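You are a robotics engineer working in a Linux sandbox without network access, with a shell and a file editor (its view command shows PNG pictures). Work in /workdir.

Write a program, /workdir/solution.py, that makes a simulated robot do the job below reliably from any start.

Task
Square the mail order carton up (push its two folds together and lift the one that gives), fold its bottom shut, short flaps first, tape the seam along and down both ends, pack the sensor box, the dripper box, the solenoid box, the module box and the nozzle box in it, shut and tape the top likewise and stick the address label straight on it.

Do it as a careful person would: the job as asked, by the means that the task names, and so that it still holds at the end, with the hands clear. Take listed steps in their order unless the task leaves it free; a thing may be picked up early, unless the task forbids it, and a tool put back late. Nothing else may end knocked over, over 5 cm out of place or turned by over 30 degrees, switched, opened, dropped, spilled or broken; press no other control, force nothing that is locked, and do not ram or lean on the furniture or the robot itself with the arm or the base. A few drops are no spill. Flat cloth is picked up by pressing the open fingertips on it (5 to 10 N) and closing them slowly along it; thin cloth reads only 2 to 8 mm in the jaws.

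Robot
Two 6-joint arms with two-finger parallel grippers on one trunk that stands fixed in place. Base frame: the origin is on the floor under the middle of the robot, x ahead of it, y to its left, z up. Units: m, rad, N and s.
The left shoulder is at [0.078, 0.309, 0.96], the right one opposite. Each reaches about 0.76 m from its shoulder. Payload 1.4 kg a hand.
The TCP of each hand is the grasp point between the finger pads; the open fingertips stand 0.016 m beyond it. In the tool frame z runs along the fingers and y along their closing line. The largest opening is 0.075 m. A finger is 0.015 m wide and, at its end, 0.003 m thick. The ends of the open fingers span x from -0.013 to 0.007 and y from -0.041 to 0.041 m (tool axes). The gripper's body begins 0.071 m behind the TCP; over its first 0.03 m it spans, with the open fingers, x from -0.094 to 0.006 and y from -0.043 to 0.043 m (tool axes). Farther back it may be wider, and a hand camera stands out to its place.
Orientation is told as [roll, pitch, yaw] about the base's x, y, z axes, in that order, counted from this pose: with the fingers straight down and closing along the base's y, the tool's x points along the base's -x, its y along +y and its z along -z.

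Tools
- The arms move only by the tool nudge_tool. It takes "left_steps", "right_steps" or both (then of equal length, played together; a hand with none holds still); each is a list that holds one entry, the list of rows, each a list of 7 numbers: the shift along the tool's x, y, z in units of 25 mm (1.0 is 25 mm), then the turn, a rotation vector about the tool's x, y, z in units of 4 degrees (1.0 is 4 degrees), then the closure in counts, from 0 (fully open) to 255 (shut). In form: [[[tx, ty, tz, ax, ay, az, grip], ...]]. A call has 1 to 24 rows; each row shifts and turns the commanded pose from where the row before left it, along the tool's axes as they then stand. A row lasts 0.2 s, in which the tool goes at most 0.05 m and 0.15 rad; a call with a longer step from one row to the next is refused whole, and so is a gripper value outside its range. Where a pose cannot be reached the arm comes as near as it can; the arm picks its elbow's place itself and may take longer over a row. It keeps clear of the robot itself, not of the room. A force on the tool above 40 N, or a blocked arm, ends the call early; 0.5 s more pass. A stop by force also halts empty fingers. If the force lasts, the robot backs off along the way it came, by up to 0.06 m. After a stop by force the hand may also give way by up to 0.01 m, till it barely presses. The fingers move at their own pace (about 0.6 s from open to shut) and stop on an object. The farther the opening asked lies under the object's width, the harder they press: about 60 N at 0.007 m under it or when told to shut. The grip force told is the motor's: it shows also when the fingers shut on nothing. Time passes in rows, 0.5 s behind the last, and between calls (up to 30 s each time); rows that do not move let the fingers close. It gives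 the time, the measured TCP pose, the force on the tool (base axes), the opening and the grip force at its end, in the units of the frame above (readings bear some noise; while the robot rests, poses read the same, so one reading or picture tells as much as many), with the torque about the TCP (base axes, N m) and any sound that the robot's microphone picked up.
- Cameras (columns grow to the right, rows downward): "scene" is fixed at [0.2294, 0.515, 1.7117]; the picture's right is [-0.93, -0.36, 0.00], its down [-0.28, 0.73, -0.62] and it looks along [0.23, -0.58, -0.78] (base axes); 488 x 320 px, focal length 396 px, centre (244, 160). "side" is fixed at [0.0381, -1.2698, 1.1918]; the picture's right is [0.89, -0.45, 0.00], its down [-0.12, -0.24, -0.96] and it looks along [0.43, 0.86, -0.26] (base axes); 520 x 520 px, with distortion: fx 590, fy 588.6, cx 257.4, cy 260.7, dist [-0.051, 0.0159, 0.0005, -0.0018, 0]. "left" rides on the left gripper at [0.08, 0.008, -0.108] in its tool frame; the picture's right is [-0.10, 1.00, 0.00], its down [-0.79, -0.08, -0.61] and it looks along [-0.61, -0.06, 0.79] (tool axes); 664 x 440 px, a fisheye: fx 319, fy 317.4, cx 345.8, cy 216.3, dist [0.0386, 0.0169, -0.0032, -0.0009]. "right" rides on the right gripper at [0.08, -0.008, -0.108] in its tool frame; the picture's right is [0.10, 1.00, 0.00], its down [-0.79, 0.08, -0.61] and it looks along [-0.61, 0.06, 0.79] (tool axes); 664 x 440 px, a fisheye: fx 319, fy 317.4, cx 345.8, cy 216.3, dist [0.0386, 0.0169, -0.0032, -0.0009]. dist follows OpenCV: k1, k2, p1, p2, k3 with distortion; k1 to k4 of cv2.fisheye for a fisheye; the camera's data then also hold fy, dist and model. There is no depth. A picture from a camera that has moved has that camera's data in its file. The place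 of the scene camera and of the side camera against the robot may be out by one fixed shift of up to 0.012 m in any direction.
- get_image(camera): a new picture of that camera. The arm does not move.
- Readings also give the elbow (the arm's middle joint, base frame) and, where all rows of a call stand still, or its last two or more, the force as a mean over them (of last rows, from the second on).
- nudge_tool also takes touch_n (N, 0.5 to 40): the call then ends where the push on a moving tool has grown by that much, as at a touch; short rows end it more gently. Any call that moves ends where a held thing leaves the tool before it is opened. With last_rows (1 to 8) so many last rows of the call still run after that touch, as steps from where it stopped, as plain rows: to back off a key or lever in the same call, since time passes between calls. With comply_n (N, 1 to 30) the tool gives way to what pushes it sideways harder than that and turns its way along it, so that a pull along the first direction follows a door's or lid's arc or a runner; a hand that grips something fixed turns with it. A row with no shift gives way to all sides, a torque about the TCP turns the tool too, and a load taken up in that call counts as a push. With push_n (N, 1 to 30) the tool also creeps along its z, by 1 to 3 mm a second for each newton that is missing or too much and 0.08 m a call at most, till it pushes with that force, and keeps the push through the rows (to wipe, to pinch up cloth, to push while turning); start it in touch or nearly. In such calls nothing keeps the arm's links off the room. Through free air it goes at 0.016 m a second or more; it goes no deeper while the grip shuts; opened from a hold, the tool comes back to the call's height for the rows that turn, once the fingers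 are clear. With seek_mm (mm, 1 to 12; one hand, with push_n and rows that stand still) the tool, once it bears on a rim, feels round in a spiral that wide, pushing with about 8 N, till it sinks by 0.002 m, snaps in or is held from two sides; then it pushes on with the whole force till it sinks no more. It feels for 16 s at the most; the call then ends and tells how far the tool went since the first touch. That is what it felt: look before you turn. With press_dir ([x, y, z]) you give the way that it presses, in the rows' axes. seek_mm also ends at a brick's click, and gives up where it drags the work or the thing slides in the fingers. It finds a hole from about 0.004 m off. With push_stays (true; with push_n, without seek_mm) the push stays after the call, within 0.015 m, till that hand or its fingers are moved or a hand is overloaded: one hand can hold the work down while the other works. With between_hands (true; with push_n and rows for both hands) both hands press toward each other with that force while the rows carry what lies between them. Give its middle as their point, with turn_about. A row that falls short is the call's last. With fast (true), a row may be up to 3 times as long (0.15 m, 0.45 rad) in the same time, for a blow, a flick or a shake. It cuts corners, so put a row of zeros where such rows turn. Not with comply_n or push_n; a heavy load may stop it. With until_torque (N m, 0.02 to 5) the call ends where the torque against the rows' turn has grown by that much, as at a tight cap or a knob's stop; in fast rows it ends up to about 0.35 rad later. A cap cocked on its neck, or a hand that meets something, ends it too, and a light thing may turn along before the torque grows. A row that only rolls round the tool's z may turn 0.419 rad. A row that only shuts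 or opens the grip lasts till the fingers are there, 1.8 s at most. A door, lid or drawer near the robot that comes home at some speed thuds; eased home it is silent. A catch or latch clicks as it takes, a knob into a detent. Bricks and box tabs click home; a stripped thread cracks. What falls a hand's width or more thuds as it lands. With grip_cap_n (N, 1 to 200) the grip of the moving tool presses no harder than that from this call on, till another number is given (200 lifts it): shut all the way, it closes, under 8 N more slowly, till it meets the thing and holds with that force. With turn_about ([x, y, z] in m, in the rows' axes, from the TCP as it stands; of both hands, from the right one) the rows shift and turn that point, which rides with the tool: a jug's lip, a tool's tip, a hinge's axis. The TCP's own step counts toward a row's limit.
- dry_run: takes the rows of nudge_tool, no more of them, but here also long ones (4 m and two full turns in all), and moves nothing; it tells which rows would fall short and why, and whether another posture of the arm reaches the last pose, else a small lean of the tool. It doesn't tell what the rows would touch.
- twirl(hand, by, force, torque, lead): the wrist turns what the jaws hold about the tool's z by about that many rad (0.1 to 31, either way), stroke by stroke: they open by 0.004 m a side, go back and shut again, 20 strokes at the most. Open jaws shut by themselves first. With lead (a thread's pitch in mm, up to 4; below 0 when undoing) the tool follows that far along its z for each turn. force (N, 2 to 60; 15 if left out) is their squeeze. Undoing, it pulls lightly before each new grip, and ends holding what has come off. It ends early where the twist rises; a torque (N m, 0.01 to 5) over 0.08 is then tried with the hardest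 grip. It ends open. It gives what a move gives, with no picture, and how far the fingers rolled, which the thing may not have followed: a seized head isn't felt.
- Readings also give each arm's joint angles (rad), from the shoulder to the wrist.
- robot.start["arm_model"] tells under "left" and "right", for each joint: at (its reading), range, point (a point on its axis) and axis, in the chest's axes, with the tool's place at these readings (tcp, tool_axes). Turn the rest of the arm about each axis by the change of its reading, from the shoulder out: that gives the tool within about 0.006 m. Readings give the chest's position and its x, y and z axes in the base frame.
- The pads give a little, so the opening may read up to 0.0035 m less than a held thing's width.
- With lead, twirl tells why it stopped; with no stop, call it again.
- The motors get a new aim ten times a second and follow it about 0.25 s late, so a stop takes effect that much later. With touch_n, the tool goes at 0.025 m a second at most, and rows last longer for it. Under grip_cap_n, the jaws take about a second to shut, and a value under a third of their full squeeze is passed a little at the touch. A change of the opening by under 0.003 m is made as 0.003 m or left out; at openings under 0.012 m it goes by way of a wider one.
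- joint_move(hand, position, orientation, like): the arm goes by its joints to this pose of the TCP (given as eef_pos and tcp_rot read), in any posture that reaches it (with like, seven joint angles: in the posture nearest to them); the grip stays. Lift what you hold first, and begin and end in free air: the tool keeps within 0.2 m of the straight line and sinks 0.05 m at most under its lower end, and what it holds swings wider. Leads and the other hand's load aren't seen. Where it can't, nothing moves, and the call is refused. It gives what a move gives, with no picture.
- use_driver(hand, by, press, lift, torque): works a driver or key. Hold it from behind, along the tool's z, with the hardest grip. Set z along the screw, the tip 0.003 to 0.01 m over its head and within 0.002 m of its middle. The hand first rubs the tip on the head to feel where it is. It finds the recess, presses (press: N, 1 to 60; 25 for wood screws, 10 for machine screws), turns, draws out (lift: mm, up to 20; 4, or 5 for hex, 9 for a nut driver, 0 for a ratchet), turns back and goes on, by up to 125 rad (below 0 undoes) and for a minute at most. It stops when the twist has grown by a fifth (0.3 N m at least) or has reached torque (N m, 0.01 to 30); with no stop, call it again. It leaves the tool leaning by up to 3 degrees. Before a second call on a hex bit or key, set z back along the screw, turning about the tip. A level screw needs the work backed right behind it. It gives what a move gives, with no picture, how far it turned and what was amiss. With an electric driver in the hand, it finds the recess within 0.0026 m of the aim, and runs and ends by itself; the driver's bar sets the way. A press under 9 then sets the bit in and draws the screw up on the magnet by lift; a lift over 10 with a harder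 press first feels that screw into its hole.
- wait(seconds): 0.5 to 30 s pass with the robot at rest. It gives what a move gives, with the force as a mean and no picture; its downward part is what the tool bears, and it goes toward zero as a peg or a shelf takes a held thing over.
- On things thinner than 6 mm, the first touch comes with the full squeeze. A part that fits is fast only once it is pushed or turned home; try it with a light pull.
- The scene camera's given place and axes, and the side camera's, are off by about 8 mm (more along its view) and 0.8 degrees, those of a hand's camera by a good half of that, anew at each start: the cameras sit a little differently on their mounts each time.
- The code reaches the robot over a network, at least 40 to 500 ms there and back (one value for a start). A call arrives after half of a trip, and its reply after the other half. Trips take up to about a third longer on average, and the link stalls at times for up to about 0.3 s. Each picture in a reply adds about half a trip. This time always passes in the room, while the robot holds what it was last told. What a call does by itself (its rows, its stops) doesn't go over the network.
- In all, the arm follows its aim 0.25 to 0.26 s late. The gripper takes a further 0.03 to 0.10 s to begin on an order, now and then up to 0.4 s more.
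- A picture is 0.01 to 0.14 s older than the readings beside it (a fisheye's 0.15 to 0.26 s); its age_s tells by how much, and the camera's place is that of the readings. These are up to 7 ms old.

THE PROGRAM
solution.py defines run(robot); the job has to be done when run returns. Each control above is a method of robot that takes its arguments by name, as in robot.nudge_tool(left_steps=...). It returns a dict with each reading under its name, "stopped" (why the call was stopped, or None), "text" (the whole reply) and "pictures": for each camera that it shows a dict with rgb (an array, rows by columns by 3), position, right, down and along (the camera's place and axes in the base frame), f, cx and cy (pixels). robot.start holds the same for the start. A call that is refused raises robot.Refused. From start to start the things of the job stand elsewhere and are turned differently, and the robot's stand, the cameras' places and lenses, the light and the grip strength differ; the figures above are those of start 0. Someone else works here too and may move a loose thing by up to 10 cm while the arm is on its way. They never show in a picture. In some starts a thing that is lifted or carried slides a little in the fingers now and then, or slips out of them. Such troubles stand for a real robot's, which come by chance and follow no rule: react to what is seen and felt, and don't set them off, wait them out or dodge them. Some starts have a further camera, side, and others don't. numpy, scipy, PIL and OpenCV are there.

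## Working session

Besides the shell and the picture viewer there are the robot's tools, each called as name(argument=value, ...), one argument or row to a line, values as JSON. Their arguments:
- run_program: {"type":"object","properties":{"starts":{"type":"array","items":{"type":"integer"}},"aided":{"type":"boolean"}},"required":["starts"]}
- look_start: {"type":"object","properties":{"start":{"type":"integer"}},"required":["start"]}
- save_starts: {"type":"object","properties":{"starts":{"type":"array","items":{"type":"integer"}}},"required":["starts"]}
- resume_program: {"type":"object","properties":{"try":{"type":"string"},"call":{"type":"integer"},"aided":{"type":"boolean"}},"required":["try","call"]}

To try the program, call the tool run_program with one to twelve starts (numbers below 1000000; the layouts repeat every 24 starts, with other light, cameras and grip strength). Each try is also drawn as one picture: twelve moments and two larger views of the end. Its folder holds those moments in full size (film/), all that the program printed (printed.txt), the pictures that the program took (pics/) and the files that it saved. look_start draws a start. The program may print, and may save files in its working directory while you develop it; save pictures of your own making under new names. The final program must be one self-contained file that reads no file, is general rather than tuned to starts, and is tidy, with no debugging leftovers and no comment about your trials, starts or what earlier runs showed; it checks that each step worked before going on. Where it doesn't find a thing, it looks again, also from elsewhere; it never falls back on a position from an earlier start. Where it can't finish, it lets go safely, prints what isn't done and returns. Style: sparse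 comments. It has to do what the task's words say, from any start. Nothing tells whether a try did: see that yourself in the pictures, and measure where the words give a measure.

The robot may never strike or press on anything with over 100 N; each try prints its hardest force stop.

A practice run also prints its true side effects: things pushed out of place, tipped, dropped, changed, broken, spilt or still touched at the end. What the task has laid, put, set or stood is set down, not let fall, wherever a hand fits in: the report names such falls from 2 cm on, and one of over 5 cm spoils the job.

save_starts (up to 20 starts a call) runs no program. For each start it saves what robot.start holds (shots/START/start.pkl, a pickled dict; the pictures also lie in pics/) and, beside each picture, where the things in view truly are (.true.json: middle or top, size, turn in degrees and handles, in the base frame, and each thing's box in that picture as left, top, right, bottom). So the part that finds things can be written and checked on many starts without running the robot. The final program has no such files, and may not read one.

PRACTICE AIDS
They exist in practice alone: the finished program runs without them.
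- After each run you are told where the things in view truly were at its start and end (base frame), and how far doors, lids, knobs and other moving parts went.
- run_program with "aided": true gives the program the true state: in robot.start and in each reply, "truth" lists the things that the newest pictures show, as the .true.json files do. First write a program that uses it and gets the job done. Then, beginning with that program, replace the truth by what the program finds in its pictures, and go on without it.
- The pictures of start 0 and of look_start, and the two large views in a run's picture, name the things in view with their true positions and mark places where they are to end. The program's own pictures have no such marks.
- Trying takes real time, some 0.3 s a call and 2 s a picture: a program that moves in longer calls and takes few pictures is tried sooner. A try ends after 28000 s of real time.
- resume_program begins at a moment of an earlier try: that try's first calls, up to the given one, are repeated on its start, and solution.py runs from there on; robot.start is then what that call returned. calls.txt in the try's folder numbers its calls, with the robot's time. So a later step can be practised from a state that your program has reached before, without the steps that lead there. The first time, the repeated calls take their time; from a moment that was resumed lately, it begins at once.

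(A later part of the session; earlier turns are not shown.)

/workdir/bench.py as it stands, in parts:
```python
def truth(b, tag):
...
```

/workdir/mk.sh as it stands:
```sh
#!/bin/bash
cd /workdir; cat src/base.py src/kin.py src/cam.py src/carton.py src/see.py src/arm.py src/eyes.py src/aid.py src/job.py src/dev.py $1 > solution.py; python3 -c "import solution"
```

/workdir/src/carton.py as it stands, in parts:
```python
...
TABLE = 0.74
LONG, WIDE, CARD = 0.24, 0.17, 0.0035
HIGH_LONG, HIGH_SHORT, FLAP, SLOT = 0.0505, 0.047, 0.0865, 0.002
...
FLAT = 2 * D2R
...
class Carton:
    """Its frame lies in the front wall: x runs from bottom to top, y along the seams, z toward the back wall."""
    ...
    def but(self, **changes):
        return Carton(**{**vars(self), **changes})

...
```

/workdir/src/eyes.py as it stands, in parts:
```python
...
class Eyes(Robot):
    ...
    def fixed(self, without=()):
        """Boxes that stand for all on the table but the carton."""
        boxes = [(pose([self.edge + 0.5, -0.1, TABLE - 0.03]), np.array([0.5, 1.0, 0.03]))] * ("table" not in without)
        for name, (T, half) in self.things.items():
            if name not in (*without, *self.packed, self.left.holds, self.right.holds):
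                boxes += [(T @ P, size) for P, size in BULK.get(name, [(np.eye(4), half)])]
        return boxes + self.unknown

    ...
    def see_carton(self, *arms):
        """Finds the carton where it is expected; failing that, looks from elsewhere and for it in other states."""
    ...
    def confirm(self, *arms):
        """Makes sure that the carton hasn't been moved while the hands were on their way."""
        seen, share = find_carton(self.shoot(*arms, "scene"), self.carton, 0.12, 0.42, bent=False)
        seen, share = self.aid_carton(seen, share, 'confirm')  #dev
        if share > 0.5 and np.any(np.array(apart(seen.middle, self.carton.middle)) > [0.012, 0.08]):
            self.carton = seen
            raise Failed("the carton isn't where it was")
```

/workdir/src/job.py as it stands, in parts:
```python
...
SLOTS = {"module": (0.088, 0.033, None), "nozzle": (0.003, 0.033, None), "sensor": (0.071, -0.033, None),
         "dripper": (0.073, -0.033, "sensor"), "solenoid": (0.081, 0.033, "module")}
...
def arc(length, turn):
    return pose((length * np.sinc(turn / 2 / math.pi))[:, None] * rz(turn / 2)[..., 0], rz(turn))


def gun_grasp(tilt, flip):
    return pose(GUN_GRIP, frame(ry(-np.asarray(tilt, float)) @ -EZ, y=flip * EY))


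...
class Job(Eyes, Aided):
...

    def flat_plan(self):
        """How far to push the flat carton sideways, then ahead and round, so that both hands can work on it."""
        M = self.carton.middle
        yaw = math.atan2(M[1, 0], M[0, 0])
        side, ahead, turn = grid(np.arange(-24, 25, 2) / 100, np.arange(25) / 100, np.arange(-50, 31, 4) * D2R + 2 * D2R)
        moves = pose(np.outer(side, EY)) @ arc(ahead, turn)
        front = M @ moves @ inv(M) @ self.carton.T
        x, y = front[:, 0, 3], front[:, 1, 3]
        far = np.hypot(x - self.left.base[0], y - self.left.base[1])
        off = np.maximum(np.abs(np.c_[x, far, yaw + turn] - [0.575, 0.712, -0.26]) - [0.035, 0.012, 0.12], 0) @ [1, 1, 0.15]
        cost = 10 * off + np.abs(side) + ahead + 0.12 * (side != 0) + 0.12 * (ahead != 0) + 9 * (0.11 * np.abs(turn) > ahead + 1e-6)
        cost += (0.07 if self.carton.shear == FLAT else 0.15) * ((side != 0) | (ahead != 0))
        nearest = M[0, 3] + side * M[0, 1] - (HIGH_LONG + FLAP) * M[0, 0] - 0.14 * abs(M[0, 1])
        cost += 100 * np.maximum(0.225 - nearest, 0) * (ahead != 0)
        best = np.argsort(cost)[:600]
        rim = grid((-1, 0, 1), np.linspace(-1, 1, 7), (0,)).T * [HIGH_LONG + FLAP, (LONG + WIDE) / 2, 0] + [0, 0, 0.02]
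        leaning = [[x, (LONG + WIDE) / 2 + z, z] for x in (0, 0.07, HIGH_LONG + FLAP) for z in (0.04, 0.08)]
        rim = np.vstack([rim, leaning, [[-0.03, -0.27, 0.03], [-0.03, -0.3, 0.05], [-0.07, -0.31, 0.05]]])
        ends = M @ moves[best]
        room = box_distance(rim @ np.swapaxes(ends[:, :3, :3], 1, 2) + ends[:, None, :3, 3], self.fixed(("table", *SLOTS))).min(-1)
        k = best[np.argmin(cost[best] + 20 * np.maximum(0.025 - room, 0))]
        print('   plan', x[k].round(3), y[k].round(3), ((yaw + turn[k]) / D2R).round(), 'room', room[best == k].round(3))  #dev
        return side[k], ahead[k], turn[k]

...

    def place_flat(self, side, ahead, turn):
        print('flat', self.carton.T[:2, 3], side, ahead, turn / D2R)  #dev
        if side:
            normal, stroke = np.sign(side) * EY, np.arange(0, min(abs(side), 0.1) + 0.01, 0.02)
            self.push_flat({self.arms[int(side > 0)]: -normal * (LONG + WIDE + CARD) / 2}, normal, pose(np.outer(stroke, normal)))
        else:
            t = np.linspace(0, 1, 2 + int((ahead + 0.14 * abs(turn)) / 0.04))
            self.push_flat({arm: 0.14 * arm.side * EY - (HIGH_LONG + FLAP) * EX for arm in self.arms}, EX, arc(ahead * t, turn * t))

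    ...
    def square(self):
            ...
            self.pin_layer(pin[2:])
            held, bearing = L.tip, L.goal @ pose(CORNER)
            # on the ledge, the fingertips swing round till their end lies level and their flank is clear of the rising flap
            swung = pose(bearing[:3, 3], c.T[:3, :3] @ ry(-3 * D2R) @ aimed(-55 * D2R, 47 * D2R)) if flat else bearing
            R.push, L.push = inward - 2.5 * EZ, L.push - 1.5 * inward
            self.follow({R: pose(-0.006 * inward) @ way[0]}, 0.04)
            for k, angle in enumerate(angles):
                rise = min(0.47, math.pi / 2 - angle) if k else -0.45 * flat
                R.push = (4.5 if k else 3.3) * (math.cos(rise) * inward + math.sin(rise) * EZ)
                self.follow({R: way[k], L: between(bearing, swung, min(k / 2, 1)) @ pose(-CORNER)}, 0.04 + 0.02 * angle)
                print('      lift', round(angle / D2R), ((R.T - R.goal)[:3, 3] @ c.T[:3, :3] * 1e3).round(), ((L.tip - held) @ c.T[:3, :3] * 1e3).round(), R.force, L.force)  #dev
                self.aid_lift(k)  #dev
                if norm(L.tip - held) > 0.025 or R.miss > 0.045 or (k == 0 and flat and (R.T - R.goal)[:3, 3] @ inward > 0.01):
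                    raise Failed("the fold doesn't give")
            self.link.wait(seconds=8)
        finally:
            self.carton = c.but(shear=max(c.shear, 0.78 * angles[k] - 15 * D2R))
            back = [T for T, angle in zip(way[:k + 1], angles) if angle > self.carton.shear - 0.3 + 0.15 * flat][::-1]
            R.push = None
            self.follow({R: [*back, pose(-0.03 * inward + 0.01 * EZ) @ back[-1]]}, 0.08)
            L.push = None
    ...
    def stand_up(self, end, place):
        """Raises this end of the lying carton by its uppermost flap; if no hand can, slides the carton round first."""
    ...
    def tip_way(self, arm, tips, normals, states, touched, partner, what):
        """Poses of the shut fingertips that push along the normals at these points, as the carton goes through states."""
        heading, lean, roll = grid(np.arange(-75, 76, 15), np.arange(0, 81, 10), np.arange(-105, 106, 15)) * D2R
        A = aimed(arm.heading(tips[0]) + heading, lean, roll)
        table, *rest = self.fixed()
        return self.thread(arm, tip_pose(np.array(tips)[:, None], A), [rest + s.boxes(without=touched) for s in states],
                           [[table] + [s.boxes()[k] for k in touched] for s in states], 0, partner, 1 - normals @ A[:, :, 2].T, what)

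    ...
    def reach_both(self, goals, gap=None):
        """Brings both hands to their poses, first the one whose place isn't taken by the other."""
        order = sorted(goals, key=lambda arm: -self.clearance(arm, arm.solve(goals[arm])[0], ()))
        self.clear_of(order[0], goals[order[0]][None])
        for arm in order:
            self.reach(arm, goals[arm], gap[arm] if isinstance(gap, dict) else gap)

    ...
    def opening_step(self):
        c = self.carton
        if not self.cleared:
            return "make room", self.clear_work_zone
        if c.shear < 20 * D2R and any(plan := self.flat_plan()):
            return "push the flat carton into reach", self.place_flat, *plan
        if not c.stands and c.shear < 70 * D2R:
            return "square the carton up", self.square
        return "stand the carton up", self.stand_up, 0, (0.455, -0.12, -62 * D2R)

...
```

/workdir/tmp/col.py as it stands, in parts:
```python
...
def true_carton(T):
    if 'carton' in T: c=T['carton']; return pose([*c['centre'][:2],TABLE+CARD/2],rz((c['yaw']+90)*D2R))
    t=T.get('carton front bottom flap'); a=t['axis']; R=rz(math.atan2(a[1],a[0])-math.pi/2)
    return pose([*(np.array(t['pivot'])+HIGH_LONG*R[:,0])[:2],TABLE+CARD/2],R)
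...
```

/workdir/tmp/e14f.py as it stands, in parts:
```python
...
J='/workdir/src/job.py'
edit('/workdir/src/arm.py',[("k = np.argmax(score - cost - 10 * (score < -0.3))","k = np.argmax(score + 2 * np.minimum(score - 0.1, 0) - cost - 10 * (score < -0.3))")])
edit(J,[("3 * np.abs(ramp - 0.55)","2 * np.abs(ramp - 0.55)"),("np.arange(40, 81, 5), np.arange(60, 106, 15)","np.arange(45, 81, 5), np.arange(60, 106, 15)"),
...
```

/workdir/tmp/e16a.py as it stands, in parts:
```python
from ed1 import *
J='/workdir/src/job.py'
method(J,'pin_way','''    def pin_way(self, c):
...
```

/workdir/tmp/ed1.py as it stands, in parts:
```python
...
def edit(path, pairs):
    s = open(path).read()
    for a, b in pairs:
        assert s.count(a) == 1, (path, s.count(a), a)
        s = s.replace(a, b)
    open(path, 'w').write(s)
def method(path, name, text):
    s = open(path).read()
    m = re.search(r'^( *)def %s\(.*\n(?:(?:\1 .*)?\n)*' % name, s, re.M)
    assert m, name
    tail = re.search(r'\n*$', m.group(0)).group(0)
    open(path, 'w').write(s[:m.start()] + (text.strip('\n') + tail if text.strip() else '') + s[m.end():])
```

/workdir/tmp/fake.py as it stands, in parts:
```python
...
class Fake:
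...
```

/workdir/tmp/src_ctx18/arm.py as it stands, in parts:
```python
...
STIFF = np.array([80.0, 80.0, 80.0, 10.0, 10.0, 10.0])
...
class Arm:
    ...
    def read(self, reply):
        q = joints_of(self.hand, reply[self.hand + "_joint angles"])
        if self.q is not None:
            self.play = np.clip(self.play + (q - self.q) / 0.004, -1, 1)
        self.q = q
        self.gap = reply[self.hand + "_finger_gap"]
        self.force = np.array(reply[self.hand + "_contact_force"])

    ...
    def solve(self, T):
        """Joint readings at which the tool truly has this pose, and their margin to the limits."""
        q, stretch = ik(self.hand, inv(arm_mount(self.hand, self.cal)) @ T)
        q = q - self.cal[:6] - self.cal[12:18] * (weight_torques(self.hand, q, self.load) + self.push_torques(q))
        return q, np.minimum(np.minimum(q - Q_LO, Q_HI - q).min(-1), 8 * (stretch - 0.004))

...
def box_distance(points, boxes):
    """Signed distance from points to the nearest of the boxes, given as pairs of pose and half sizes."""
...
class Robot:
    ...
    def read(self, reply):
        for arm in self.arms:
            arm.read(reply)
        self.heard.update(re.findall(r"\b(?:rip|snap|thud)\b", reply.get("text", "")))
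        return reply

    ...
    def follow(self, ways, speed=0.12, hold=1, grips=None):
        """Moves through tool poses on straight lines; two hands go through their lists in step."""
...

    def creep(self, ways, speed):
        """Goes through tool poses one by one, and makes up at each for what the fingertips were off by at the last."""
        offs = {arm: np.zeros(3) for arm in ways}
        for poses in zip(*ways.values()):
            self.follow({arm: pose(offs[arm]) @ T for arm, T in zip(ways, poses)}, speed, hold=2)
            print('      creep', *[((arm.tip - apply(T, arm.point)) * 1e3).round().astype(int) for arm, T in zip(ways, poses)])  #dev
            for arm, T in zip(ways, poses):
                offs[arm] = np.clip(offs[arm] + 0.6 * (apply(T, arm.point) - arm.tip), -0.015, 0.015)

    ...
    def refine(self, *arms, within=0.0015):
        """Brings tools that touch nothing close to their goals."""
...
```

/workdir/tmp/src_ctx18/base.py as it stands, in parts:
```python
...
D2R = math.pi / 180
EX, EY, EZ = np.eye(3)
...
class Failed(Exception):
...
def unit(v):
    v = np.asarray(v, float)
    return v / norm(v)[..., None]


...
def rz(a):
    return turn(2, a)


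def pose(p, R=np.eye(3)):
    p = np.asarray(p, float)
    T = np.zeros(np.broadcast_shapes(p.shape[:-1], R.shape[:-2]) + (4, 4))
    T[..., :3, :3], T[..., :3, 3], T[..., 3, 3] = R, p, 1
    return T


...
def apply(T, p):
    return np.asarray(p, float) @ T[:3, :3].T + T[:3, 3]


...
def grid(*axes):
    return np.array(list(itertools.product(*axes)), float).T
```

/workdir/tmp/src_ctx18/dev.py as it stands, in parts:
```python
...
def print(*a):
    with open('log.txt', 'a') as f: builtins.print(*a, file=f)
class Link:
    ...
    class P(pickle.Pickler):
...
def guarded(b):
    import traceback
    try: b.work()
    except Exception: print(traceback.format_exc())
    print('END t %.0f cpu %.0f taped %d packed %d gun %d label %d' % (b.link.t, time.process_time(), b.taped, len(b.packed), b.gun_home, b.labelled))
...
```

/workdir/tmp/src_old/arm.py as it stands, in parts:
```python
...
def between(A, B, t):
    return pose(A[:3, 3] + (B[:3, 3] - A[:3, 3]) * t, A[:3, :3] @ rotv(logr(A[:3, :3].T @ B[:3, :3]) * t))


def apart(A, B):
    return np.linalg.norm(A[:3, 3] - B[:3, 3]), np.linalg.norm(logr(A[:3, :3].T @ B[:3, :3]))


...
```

```bash
cd /workdir; grep -n "def tip_way" -A22 src/job.py; grep -n "BULK" -A3 src/see.py src/eyes.py | head -24; grep -n "def stand_up" -A26 src/job.py; grep -n "def clear_work_zone" -A22 src/job.py; grep -n "def confirm" -A22 src/eyes.py; grep -h "^edge" tmp/fk*/log.txt | awk '{printf "%.2f ",$2}'; grep -n "arc(" src/*.py | cut -c1-80
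```

```text
283:    def tip_way(self, arm, tips, normals, states, touched, partner, what):
284-        """Poses of the shut fingertips that push along the normals at these points, as the carton goes through states."""
285-        heading, lean, roll = grid(np.arange(-75, 76, 15), np.arange(0, 81, 10), np.arange(-105, 106, 15)) * D2R
286-        A = aimed(arm.heading(tips[0]) + heading, lean, roll)
287-        table, *rest = self.fixed()
288-        return self.thread(arm, tip_pose(np.array(tips)[:, None], A), [rest + s.boxes(without=touched) for s in states],
289-                           [[table] + [s.boxes()[k] for k in touched] for s in states], 0, partner, 1 - normals @ A[:, :, 2].T, what)
290-
291-    def flap_way(self, arm, wall, states, offs, partner, along):
292-        end = self.carton.upper
293-        k = 4 + 4 * end + wall
294-        normals = np.array([s.plates()[0][k, :3, 2] for s in states])
295-        tips = [s.on_flap(end, wall, 0.07, along, off) for s, off in zip(states, offs)]
296-        return self.tip_way(arm, tips, normals, states, (k,), partner, "folding a flap"), normals
297-
298-    def by_side(self, walls):
299-        return dict(zip(self.arms, sorted(walls, key=lambda i: -self.carton.plates()[0][i, 1, 3])))
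300-
301-    def crease_way(self, wall, holder=None):
302-        """The hand and its poses that pinch an upright flap and turn it about its crease as far as there is room."""
303-        c, end = self.carton, self.carton.upper
304-        k, out = 4 + 4 * end + wall, (2 * end - 1) * EX
305-        along, lean, flip = grid(np.arange(-0.09, 0.091, 0.018) * (0.65 if wall % 2 else 1), np.arange(-70, 71, 10) * D2R, (1, -1))
src/eyes.py:11:BULK = {"gun": [(pose([0.04, 0.007, 0]), np.array([0.052, 0.052, 0.029])), (pose([-0.09, -0.017, 0]), np.array([0.064, 0.012, 0.017])),
src/eyes.py-12-                (pose([0.125, -0.038, 0]), np.array([0.03, 0.025, 0.027]))],
src/eyes.py-13-        "feeder": [(pose([0.015, 0, -0.0375]), np.array([0.072, 0.06, 0.0375]))],
src/eyes.py-14-        "board": [(BOARD[0] @ pose([0, 0, -0.025]), BOARD[1] + [0.005, 0.005, 0.028]), (pose([0.17, -0.5, 0]), np.array([0.15, 0.3, 0.11]))]}
--
src/eyes.py:73:                boxes += [(T @ P, size) for P, size in BULK.get(name, [(np.eye(4), half)])]
src/eyes.py-74-        return boxes + self.unknown
src/eyes.py-75-
src/eyes.py-76-    def everything(self, without=()):
--
src/eyes.py:262:        points = np.vstack([apply(T @ P, 0.55 * size * grid(*[(-1, 0, 1)] * 3).T) for P, size in BULK.get(name, [(np.eye(4), half)])[:2]])
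src/eyes.py-263-        return any(np.mean(shot.kinds(shot.project(points)) == KINDS.index("table")) > 0.2 for shot in shots)
src/eyes.py-264-
src/eyes.py-265-    def glance(self, arm, name):
271:    def stand_up(self, end, place):
272-        """Raises this end of the lying carton by its uppermost flap; if no hand can, slides the carton round first."""
273-        M, wall = self.carton.middle, np.argmax(self.carton.plates()[0][:4, 2, 3])
274-        heading = math.atan2(*((1 - 2 * end) * M[1::-1, 0]))
275-        start, turn = pose(M[:3, 3], rz(heading)), wrap(place[2] + math.pi / 2 * (1 - wall % 2) - heading, math.pi)
276-        score, arm, way = self.carry_way([4 + 4 * end + wall], [self.tumble(start, turn + more * D2R, place[:2]) for more in (0, -25, 25, -50, 50, -90, 90)])
277-        if score > 0:
278-            return self.carry(arm, way, 0.1)
279-        off, flaps = wrap(heading - LYING[2] - 0.5) + 0.5, range(4 + 4 * self.taped + wall, 12, 4)
280-        if abs(off) < 0.9 or not self.slide(on_table((*M[:2, 3], heading)), (*LYING[:2], heading - np.clip(off, -1.5, 1.5)), flaps):
281-            self.herd(on_table((*M[:2, 3], LYING[2] + wrap(off, math.pi))), LYING)
282-
283-    def tip_way(self, arm, tips, normals, states, touched, partner, what):
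284-        """Poses of the shut fingertips that push along the normals at these points, as the carton goes through states."""
285-        heading, lean, roll = grid(np.arange(-75, 76, 15), np.arange(0, 81, 10), np.arange(-105, 106, 15)) * D2R
286-        A = aimed(arm.heading(tips[0]) + heading, lean, roll)
287-        table, *rest = self.fixed()
288-        return self.thread(arm, tip_pose(np.array(tips)[:, None], A), [rest + s.boxes(without=touched) for s in states],
289-                           [[table] + [s.boxes()[k] for k in touched] for s in states], 0, partner, 1 - normals @ A[:, :, 2].T, what)
290-
291-    def flap_way(self, arm, wall, states, offs, partner, along):
292-        end = self.carton.upper
293-        k = 4 + 4 * end + wall
294-        normals = np.array([s.plates()[0][k, :3, 2] for s in states])
295-        tips = [s.on_flap(end, wall, 0.07, along, off) for s, off in zip(states, offs)]
296-        return self.tip_way(arm, tips, normals, states, (k,), partner, "folding a flap"), normals
297-
875:    def clear_work_zone(self):
876-        """Moves the boxes that are in the way, or that couldn't be taken later, to spots beside the work."""
877-        for _ in range(3):
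878-            for name in sorted(SLOTS, key=lambda name: -self.things[name][0][1, 3]):
879-                if self.in_the_way(name):
880-                    self.restage(name)
881-        self.cleared = True
882-
883-    def slot_way(self, name, grasp):
884-        """Tool poses from above the open carton down to a box's slot, with the hand's camera inside the near flap."""
885-        L, F, T = self.left, floor_frame(self.carton), self.slot(name, self.carton) @ grasp
886-        last = over_slot(F, T)
887-        heights = np.linspace(0.238, last[2, 3] - FLOOR, 9)
888-        rows = (inv(F) @ T)[1, 3] * np.clip((0.203 - heights) / 0.09, 0, 1)
889-        s, lean = grid(np.arange(-0.03, 0.081, 0.005), np.arange(15, 61, 5) * D2R)
890-        options = F @ np.array([pose(np.c_[s, 0 * s + y, 0 * s + z], aimed(0, lean)) for y, z in zip(rows, heights)])
891-        options[-1] = last
892-        held, L.held = L.held, self.box_balls(name, grasp)
893-        try:
894-            way = self.thread(L, options, [end_walls(F)] * 9, [()] * 9, 2 * self.things[name][1][1], what="reaching into the carton")
895-        finally:
896-            L.held = held
897-        return np.concatenate([way, [T]])
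306:    def confirm(self, *arms):
307-        """Makes sure that the carton hasn't been moved while the hands were on their way."""
308-        seen, share = find_carton(self.shoot(*arms, "scene"), self.carton, 0.12, 0.42, bent=False)
309-        seen, share = self.aid_carton(seen, share, 'confirm')  #dev
310-        if share > 0.5 and np.any(np.array(apart(seen.middle, self.carton.middle)) > [0.012, 0.08]):
311-            self.carton = seen
312-            raise Failed("the carton isn't where it was")
0.34 0.29 0.26 0.31 0.25 0.30 0.36 0.29 0.30 0.31 0.30 0.24 0.31 0.34 0.31 0.29 0.25 0.32 0.34 0.31 0.30 0.26 0.25 0.24 src/job.py:45:def arc(length, turn):
src/job.py:74:        moves = pose(np.outer(side, EY)) @ arc(ahead, turn)
src/job.py:121:            self.push_flat({arm: 0.14 * arm.side * EY - (HIGH_LON
```

```bash
cd /workdir; cat > tmp/lay.py <<'E'
import sys; sys.path.insert(0,'/workdir/tmp')
from fake import *
from builtins import print as P
for s in range(24):
    T=truth(s); C=true_carton(T); t=T['address label']; e=open(f'/workdir/tmp/fk{s}/log.txt').read().split('edge ')[1].split()
    lf,rf=apply(C,[0,0.12,0]),apply(C,[0,-0.29,0])
    P(s,'carton %.2f %.2f %3.0f'%(C[0,3],C[1,3],math.atan2(C[1,0],C[0,0])/D2R),'feeder %.2f %.2f %3.0f'%(*t['centre'][:2],t['yaw']+90),'edge %.2f rim %.2f'%(float(e[0]),float(e[1])),'L %.2f R %.2f'%(np.hypot(lf[0]-.06,lf[1]-.3),np.hypot(rf[0]-.06,rf[1]+.3)))
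E
python3 tmp/lay.py; grep -n "def in_the_way" -B1 -A14 src/job.py;  grep -n "def stage_gun" -A24 src/job.py
```

```text
0 carton 0.53 -0.20   0 feeder 0.70 0.04   0 edge 0.34 rim 0.39 L 0.60 R 0.51
1 carton 0.48 -0.20   5 feeder 0.68 -0.04   6 edge 0.29 rim 0.40 L 0.56 R 0.48
2 carton 0.50 -0.17   8 feeder 0.70 0.10  14 edge 0.31 rim 0.46 L 0.55 R 0.51
3 carton 0.53 -0.24   0 feeder 0.70 -0.01   0 edge 0.32 rim 0.33 L 0.63 R 0.53
4 carton 0.46 -0.24  18 feeder 0.75 -0.03   4 edge 0.34 rim 0.38 L 0.56 R 0.54
5 carton 0.53 -0.21 -11 feeder 0.67 0.02   7 edge 0.31 rim 0.40 L 0.63 R 0.46
6 carton 0.46 -0.13  31 feeder 0.69 0.12 -17 edge 0.30 rim 0.50 L 0.47 R 0.56
7 carton 0.40 -0.12  15 feeder 0.61 0.15  11 edge 0.26 rim 0.49 L 0.43 R 0.43
8 carton 0.37 -0.13  10 feeder 0.62 0.10  -3 edge 0.25 rim 0.52 L 0.43 R 0.38
9 carton 0.50 -0.16 -26 feeder 0.62 0.10 -19 edge 0.24 rim 0.47 L 0.61 R 0.34
10 carton 0.53 -0.22   8 feeder 0.61 0.08 -10 edge 0.26 rim 0.40 L 0.60 R 0.55
11 carton 0.46 -0.10  -3 feeder 0.67 0.08   9 edge 0.31 rim 0.56 L 0.49 R 0.40
12 carton 0.47 -0.06  13 feeder 0.64 0.14   6 edge 0.25 rim 0.54 L 0.46 R 0.48
13 carton 0.48 -0.10   0 feeder 0.66 0.14   0 edge 0.30 rim 0.50 L 0.50 R 0.43
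14 carton 0.53 -0.20   0 feeder 0.70 0.04   0 edge 0.36 rim 0.39 L 0.60 R 0.51
15 carton 0.48 -0.14   0 feeder 0.66 0.10   0 edge 0.29 rim 0.46 L 0.53 R 0.44
16 carton 0.48 -0.04   0 feeder 0.66 0.20   0 edge 0.30 rim 0.54 L 0.48 R 0.42
17 carton 0.48 -0.20   0 feeder 0.66 0.04   0 edge 0.31 rim 0.38 L 0.56 R 0.46
18 carton 0.47 -0.14  13 feeder 0.68 0.20 -24 edge 0.30 rim 0.47 L 0.50 R 0.49
19 carton 0.41 -0.22  -3 feeder 0.60 0.04   0 edge 0.24 rim 0.39 L 0.54 R 0.40
20 carton 0.48 -0.22   1 feeder 0.74 0.06  -4 edge 0.34 rim 0.41 L 0.58 R 0.48
21 carton 0.51 -0.23   8 feeder 0.70 0.03   1 edge 0.31 rim 0.39 L 0.59 R 0.53
22 carton 0.50 -0.27   7 feeder 0.70 -0.07  22 edge 0.29 rim 0.34 L 0.61 R 0.54
23 carton 0.37 -0.18  18 feeder 0.65 0.04  32 edge 0.25 rim 0.41 L 0.46 R 0.43
864-
865:    def in_the_way(self, name):
866-        P, half = self.things[name]
867-        near = box_distance(apply(P, grid((-1, 0, 1), (-1, 0, 1), (0,)).T * half), self.work_zone()).min() < 0.005
868-        return near or self.packing_grasp(name, standing(PACKING))[2] < 0.1
869-
870-    def work_zone(self):
871-        half = np.array([LONG / 2 + 0.015, WIDE / 2 + 0.015, 0.1])
872-        zone = [(on_table(place), half) for place in (SHORT_FLAPS, TAPING, TIPPING, PACKING)]
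873-        return zone + [(self.carton.T, np.array([HIGH_LONG + FLAP, LONG / 2 + 0.025, 0.1]))] * bool(self.carton.shear < 0.5)
874-
875-    def clear_work_zone(self):
876-        """Moves the boxes that are in the way, or that couldn't be taken later, to spots beside the work."""
877-        for _ in range(3):
878-            for name in sorted(SLOTS, key=lambda name: -self.things[name][0][1, 3]):
879-                if self.in_the_way(name):
566:    def stage_gun(self):
567-        """Lays the gun where the right hand can take it the way round that taping needs."""
568-        if self.gun_spot is None:
569-            self.home = self.things["gun"][0]
570-        x, y, yaw = grid(np.arange(0.34, 0.6, 0.02), np.arange(-0.8, -0.56, 0.02), np.arange(0, 101, 10) * D2R)
571-        spots = pose(np.c_[x, y, 0 * x + GUN_HIGH], rz(yaw))
572-        balls = GUN_BALLS[:, :3] @ np.swapaxes(spots[:, :3, :3], 1, 2) + spots[:, None, :3, 3]
573-        room = (box_distance(balls, self.everything(("gun", "table"))) - GUN_BALLS[:, 3]).min(-1)
574-        keep = (room > 0.04) & np.all(balls[:, :9, :2].min(1) > [self.edge + 0.09, self.rims[0] + 0.04], 1)
575-        score = self.rate(self.right, self.gun_ways(spots, TAPING_GRASP), self.everything(("gun", "table")), (), 0.07, False)
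576-        cost = 2 * (1 - np.maximum(score, -1)) + 3 * (score < 0.4) + 10 * np.maximum(0.08 - room, 0)
577-        cost += 8 * np.maximum(balls[..., 1].max(1) + 0.65, 0) + 8 * np.maximum(self.edge + 0.01 - balls[..., 0].min(1), 0)
578-        if not keep.any():
579-            raise Failed("there is no free spot for the tape gun")
580-        self.move_gun(spots[keep], cost[keep])
581-
582-    def return_gun(self):
583-        x, y, twist = grid(np.arange(-2, 3) * 0.012, np.arange(-2, 3) * 0.012, np.arange(-18, 19, 6) * D2R)
584-        self.move_gun(self.home @ planar(np.c_[x, y, twist]), 30 * np.hypot(x, y) + 2 * np.abs(twist))
585-        self.gun_home = bool(np.all(np.array(apart(self.things["gun"][0], self.home)) < [0.04, 24 * D2R]))
586-        self.park(self.right)
587-
588-    def seam_frame(self):
589-        """Frame on the middle of the shut flaps: x along the seam toward the left, z up."""
590-        M = self.carton.middle
```

```bash
cd /workdir; cat > tmp/smap.py <<'E'
import sys; sys.path.insert(0,'/workdir/tmp')
from fake import *
from builtins import print as P
solution.STIFF[:]=[80,80,80,10,10,10]
class M(Ideal):
    def carry_way(b,*a):
        r=super().carry_way(*a); b.sc='%4.1f%s%d'%(max(r[0],-9),r[1].hand[0],b.pick); raise Failed('x')
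os.chdir('/workdir/tmp/rp')
b=M(Link(Fake(0))); b.edge=0.25; b.unknown=[]; b.things={}
def sc(x,y,yaw):
    b.carton=Carton(pose([x,y,TABLE+CARD/2],rz(yaw*D2R)),math.pi/2)
    try: b.stand_up(0,(0.455,-0.12,-62*D2R))
    except Failed: return b.sc
for yaw in map(int,sys.argv[1:]):
    P('yaw',yaw,'  y:',*['%6.2f'%y for y in np.arange(-0.32,-0.1,0.04)])
    for x in np.arange(0.46,0.63,0.04):
        P('   x %.2f   '%x,*[sc(x,y,yaw) for y in np.arange(-0.32,-0.1,0.04)])
E
time python3 tmp/smap.py -25 -15 -5; grep -n "def herd" -A42 src/job.py
```

```text
yaw -25   y:  -0.32  -0.28  -0.24  -0.20  -0.16  -0.12
   x 0.46     0.7l0  0.4l0 -9.0l0 -9.0l0 -9.0l0 -9.0r5
   x 0.50     0.7l0  0.7l0  0.3l0 -9.0l1 -9.0l0 -9.0l0
   x 0.54     0.7l0  0.7l0  0.7l0  0.3l0 -9.0r4 -9.0l0
   x 0.58     0.7l0  0.7l0  0.7l0  0.7l0  0.4l0  0.2l0
   x 0.62     0.7l0  0.7l0  0.7l0  0.7l0  0.7l0  0.7l0
yaw -15   y:  -0.32  -0.28  -0.24  -0.20  -0.16  -0.12
   x 0.46    -9.0l0 -9.0l0 -9.0l0 -9.0l0 -9.0l0 -9.0r5
   x 0.50     0.7l0  0.6l0  0.3l0 -9.0l0 -9.0l0 -9.0l0
   x 0.54     0.7l0  0.7l0  0.7l0  0.3l0 -9.0l1 -9.0l0
   x 0.58     0.7l0  0.7l0  0.7l0  0.6l0  0.3l0 -9.0r4
   x 0.62     0.7l0  0.7l0  0.7l0  0.7l0  0.7l0  0.4l0
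yaw -5   y:  -0.32  -0.28  -0.24  -0.20  -0.16  -0.12
   x 0.46    -9.0l0 -9.0l0 -9.0l0 -9.0l0 -9.0l0 -9.0l0
   x 0.50    -9.0r2 -9.0r1 -9.0r2 -9.0l0 -9.0l0 -9.0l0
   x 0.54     0.7l0  0.7l0  0.7l0  0.4l0 -9.0l1 -9.0l1
   x 0.58     0.7l0  0.7l0  0.7l0  0.7l0  0.3l0  0.3l0
   x 0.62     0.7l0  0.7l0  0.7l0  0.7l0  0.7l0  0.3l0
439:    def herd(self, start, target):
440-        """Slides the carton between the fingertips of both hands, so that a frame under its middle comes to a place (x, y, yaw)."""
441-        goal = on_table(target)
442-        frames = np.array([between(start, goal, t) for t in (0, 0, 0, 0.33, 0.67, 1, 1)])
443-        high = 0.11 if self.carton.stands and not self.carton.upper else 0.065
444-        ways = {arm: self.wall_way(arm, frames, high, (0.04, 0.01, 0, 0, 0, 0, 0.03), "sliding the carton") for arm in self.arms}
445-        self.reach_both({arm: way[0] for arm, way in ways.items()}, 0.075)
446-        self.confirm(*self.arms)
447-        self.follow({arm: way[1] for arm, way in ways.items()}, 0.08)
448-        self.refine(*self.arms, within=0.003)
449-        for k in range(2, 6):
450-            for arm in self.arms:
451-                arm.push = -min(2.5 * k - 2.5, 5) * arm.side * frames[k, :3, 1]
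452-            self.follow({arm: way[k] for arm, way in ways.items()}, 0.05, hold=0)
453-        for arm in self.arms:
454-            arm.push = None
455-        self.follow({arm: way[6] for arm, way in ways.items()}, 0.06)
456-        self.carton.moved(goal @ inv(start))
457-        self.see_carton()
458-
459-    def lay_down(self):
460-        """Tips the standing carton over onto the right hand, which stops its foot and then lets it down."""
461-        L, R, c, F = self.left, self.right, self.carton, self.foot_frame()
462-        foot = F @ pose([0, -WIDE / 2 - CARD, 0])
463-        tilts = foot @ pose(np.zeros(3), rx(np.array([0, 0, 0, 11, 24, 36, 48]) * D2R))
464-        tips = [apply(T, [0, WIDE + 2 * CARD + off, high]) for T, off, high in
465-                zip(tilts, (0.04, 0.01, 0, 0, 0, 0, 0), (0.14, 0.14, 0.14, 0.145, 0.15, 0.152, 0.154))]
466-        states = [c.but(T=T @ inv(foot) @ c.T) for T in tilts]
467-        push = self.tip_way(L, tips, -tilts[:, :3, 1], states, range(12), None, "tipping the carton")
468-        tips = apply(foot, [[0, -y, z] for y, z in ((0.04, 0.04), (0.005, 0.016), (0.05, 0.016), (0.12, 0.014), (0.2, 0.01), (0.23, 0.02))])
469-        heading, lean, roll = grid(np.arange(-50, 11, 5), np.arange(40, 71, 5), np.arange(-120, 121, 15)) * D2R
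470-        A = aimed(heading + math.pi / 2, lean, roll)
471-        hull = A @ FINGER_HULL.T
472-        ramp = np.arctan2(hull[:, 2], -hull[:, 1]).max(-1)
473-        table, *rest = self.fixed()
474-        stop = self.thread(R, tip_pose(tips[:, None], F[:3, :3] @ A), [rest] * 6, [[table]] * 6, 0, None, 3 * ramp, "letting the carton down")
475-        hull = F[:3, :3].T @ stop[:, :3, :3] @ FINGER_HULL.T; print('ramp', np.arctan2(hull[:, 2], -hull[:, 1]).max(-1) / D2R)  #dev
476-        self.reach_both({L: push[0], R: stop[0]}, 0)
477-        self.confirm(L, R)
478-        self.follow({L: push[1], R: stop[1]}, 0.06)
479-        self.refine(L, R, within=0.003)
480-        self.follow({L: push[2:5]}, 0.05)
481-        self.follow({R: stop[2]}, 0.06)
real	0m4.566s
user	0m4.696s
sys	0m0.052s
```

```bash
cd /workdir; cp -r src tmp/src_ctx19; cd tmp; cat > e19a.py <<'E'
from ed1 import *
J='/workdir/src/job.py'
method(J,'flat_plan','''    def flat_plan(self):
        """Where the flat carton has to go so that both hands can work on it, or None if it lies well."""
        c, base = self.carton, self.left.base
        x, far, yaw = grid(np.arange(0.49, 0.6, 0.01), (0.712, 0.722), np.arange(-24, -11, 3) * D2R)
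        now = *c.T[:2, 3], math.atan2(c.T[1, 0], c.T[0, 0])
        x, y, yaw = np.c_[now, [x, base[1] - np.sqrt(far ** 2 - (x - base[0]) ** 2), yaw]]
        far, places = np.hypot(x - base[0], y - base[1]), pose(np.c_[x, y, 0 * x + c.T[2, 3]], rz(yaw))
        rim = grid(np.array([-1, 0, 1]) * (HIGH_LONG + FLAP), np.linspace(-LONG / 2 - WIDE, LONG / 2, 7), (0.02,)).T
        leaning = [[along, LONG / 2 + z, z] for along in (0, 0.07, HIGH_LONG + FLAP) for z in (0.04, 0.08)]
        rim = np.vstack([rim, leaning, [[-0.03, -0.355, 0.03], [-0.03, -0.385, 0.05], [-0.07, -0.395, 0.05]]])
        room = box_distance(rim @ np.swapaxes(places[:, :3, :3], 1, 2) + places[:, None, :3, 3], self.fixed(("table", *SLOTS))).min(-1)
        off = np.abs(np.c_[x, far, yaw] - [0.555, 0.712, -16 * D2R])
        cost = off @ [0.6, 2, 0.2] + np.maximum(off - [0.07, 0.017, 0.17], 0) @ [20, 20, 3] + 10 * np.maximum(0.035 - room, 0)
        cost += 10 * np.maximum(self.edge + 0.16 - x, 0)
        cost[0] -= 0.13 if c.shear == FLAT else 0.3
        k = cost.argmin()
        print('   plan', np.round(now, 3), far[0].round(3), room[0].round(3), '->', x[k].round(3), y[k].round(3), (yaw[k] / D2R).round(), 'room', room[k].round(3))  #dev
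        return places[k] if k else None
''')
method(J,'push_flat','')
method(J,'place_flat','''    def place_flat(self, place):
        """Slides the flat carton to a place, between fingertips at its two folds."""
        c = self.carton
        distance, turn = apart(c.T, place)
        count = 2 + int((distance + 0.2 * turn) / 0.04)
        states = [c.but(T=between(c.T, place, t)) for t in np.r_[[0] * 4, np.linspace(0, 1, count), 1]]
        frames = np.array([s.T for s in states])
        back, up = np.r_[0.035, 0.028, 0.016, 0.005, [0] * count, 0.02], np.r_[0.04, 0.008, [0.0035] * (count + 2), 0.03]
        folds = {self.left: (LONG / 2, 0), self.right: (-LONG / 2 - WIDE * math.cos(c.shear), max(WIDE * math.sin(c.shear) - 0.01, 0))}
        beside = lambda x: apply(c.T, [[x, y + 0.04 * arm.side, 0.02] for arm, (y, _) in folds.items()])
        along = max((0, -0.04, 0.04, -0.08, -0.11), key=lambda x: min(box_distance(beside(x), self.fixed(("table",))).min(), 0.05))
        ways, pushes, partner = {}, {}, None
        for arm, (y, z) in folds.items():
            tips = [apply(F, [along, y + arm.side * (CARD / 2 + b), z + u - CARD / 2]) for F, b, u in zip(frames, back, up)]
            inward = -arm.side * frames[:, :3, 1]
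            ways[arm] = self.tip_way(arm, tips, unit(-0.2 * inward - EZ), states, range(12), partner, "sliding the flat carton")
            pushes[arm], partner = np.r_[0, 0, 1.5, [3] * (count - 1)][:, None] * inward[2:-1], arm.solve(ways[arm])[0]
        self.reach_both({arm: way[0] for arm, way in ways.items()}, 0)
        self.confirm(*ways)
        self.follow({arm: way[1] for arm, way in ways.items()}, 0.06)
        self.refine(*ways, within=0.003)
        self.creep({arm: way[2:-1] for arm, way in ways.items()}, 0.05, pushes)
        self.carton, self.left.push, self.right.push = states[-1], None, None
        self.follow({arm: way[-1] for arm, way in ways.items()}, 0.06)
        self.see_carton()
''')
s=open(J).read(); a=s.index('def arc('); b=s.index('def gun_grasp'); open(J,'w').write(s[:a]+s[b:])
edit(J,[('''        if c.shear < 20 * D2R and any(plan := self.flat_plan()):
            return "push the flat carton into reach", self.place_flat, *plan''','''        if c.shear < 20 * D2R and (place := self.flat_plan()) is not None:
            return "slide the flat carton into reach", self.place_flat, place''')])
edit('/workdir/src/arm.py',[('def creep(self, ways, speed):','def creep(self, ways, speed, pushes=None):'),
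('''        for poses in zip(*ways.values()):
''','''        for k, poses in enumerate(zip(*ways.values())):
            for arm in pushes or ():
                arm.push = pushes[arm][k]
''')])
E
python3 e19a.py; cd ..; grep -n "def pin_way" -B6 src/job.py | head -12; grep -n "def place_flat" -B4 src/job.py; cat fk.sh; ./mk.sh exp24.py; time ./fk.sh
```

```text
104-        self.refine(*ways, within=0.003)
105-        self.creep({arm: way[2:-1] for arm, way in ways.items()}, 0.05, pushes)
106-        self.carton, self.left.push, self.right.push = states[-1], None, None
107-        self.follow({arm: way[-1] for arm, way in ways.items()}, 0.06)
108-        self.see_carton()
109-
110:    def pin_way(self, c):
80-        k = cost.argmin()
81-        print('   plan', np.round(now, 3), far[0].round(3), room[0].round(3), '->', x[k].round(3), y[k].round(3), (yaw[k] / D2R).round(), 'room', room[k].round(3))  #dev
82-        return places[k] if k else None
83-
84:    def place_flat(self, place):
(python3 tmp/fake.py $(seq 0 11) > tmp/a.txt 2>&1 & python3 tmp/fake.py $(seq 12 23) > tmp/b.txt 2>&1; wait); cat tmp/a.txt tmp/b.txt | tr '\n' ' ' | sed 's/ \([0-9]*\)    END/\n\1 END/g' > tmp/c.txt; grep -c "label 1 *$" tmp/c.txt; grep -v "label 1 *$" tmp/c.txt | cut -c1-400 | head -5
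24
real	5m1.592s
user	9m50.609s
sys	0m3.441s
```

```bash
cd /workdir; grep -h "plan" tmp/fk*/log.txt | cut -c1-100 | awk 'NR<=12'; grep -c "== slide the flat" tmp/fk*/log.txt | cut -d: -f2 | tr '\n' ' '; grep -h "tight sliding the flat" tmp/fk*/log.txt; grep -l "== stand" tmp/fk*/log.txt | xargs grep -c "== stand" | cut -d: -f2 | tr '\n' ' '; cd tmp; cat > e19b.py <<'E'
from ed1 import *
J='/workdir/src/job.py'
edit(J,[('''                R.push = (4.5 if k else 3.3) * (math.cos(rise) * inward + math.sin(rise) * EZ)
''','''                R.push = (4.5 if k else 3.3) * (math.cos(rise) * inward + math.sin(rise) * EZ)
                if flat and k in (1, 2):
                    L.push = L.push - c.T[:3, :3] @ [0.9, 0.3, 2]
'''),
('(k == 0 and flat and (R.T - R.goal)[:3, 3] @ inward > 0.01)','(flat and k < 4 and (R.T - R.goal)[:3, 3] @ inward > 0.011)')])
E
python3 e19b.py; cd ..; cat exp24.py src/exp24.py 2>/dev/null; grep -n "def aid_step" -A6 src/aid.py
```

```text
   plan [ 0.53  -0.195  0.   ] 0.683 -0.006 -> 0.54 -0.226 -18.0 room 0.037
   plan [ 0.54  -0.226 -0.314] 0.712 0.037 -> 0.54 -0.226 -18.0 room 0.037
   plan [ 0.54  -0.226 -0.314] 0.712 0.037 -> 0.54 -0.226 -18.0 room 0.037
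   plan [ 0.48  -0.203  0.087] 0.655 0.017 -> 0.49 -0.28 -24.0 room 0.021
   plan [ 0.49  -0.28  -0.419] 0.722 0.021 -> 0.49 -0.28 -24.0 room 0.021
   plan [ 0.49  -0.28  -0.419] 0.722 0.021 -> 0.49 -0.28 -24.0 room 0.021
   plan [ 0.526 -0.219  0.14 ] 0.698 0.022 -> 0.55 -0.217 -15.0 room 0.046
   plan [ 0.55  -0.217 -0.262] 0.712 0.046 -> 0.55 -0.217 -15.0 room 0.046
   plan [ 0.55  -0.217 -0.262] 0.712 0.046 -> 0.55 -0.217 -15.0 room 0.046
   plan [ 0.459 -0.104 -0.052] 0.568 0.009 -> 0.55 -0.217 -15.0 room 0.046
   plan [ 0.55  -0.217 -0.262] 0.712 0.046 -> 0.55 -0.217 -15.0 room 0.046
   plan [ 0.55  -0.217 -0.262] 0.712 0.046 -> 0.55 -0.217 -15.0 room 0.046
1 1 1 1 1 1 1 1 1 1 1 1 1 1 1 1 1 1 1 1 1 1 1 1 2 2 2 2 2 2 2 2 2 2 2 2 2 2 2 2 2 2 2 2 2 2 2 2 
def run(robot):
    guarded(Job(Link(robot)))
43:    def aid_step(self, words):
44-        self.tag = words; save(self, str(self.link.n)); print('[%d %.0fs] == %s' % (self.link.n, self.link.t, words))
45-    def aid_carton(self, c, share, how):
46-        if not self.link.aided:
47-            print('  [%d] %s %.2f %s' % (self.link.n, how, share, say(c))); return c, share
48-        t = truth_carton(self.link.fresh, self.carton, self.G)
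49-        if t is None or (how == 'see' and t.stands and len({g for g in GOT if g[0] == t.upper}) < 4):
```

```bash
cd /workdir; ls exp24.py src/exp24.py 2>/dev/null; cat > $(dirname $(ls exp24.py src/exp24.py 2>/dev/null))/exp39.py <<'E'

def run(robot):
    b = Job(Link(robot)); step = b.next_step
    b.next_step = lambda: None if b.carton and b.carton.stands and not b.unsure else step()
    guarded(b)
E
./mk.sh exp39.py
```

```text
exp24.py
```

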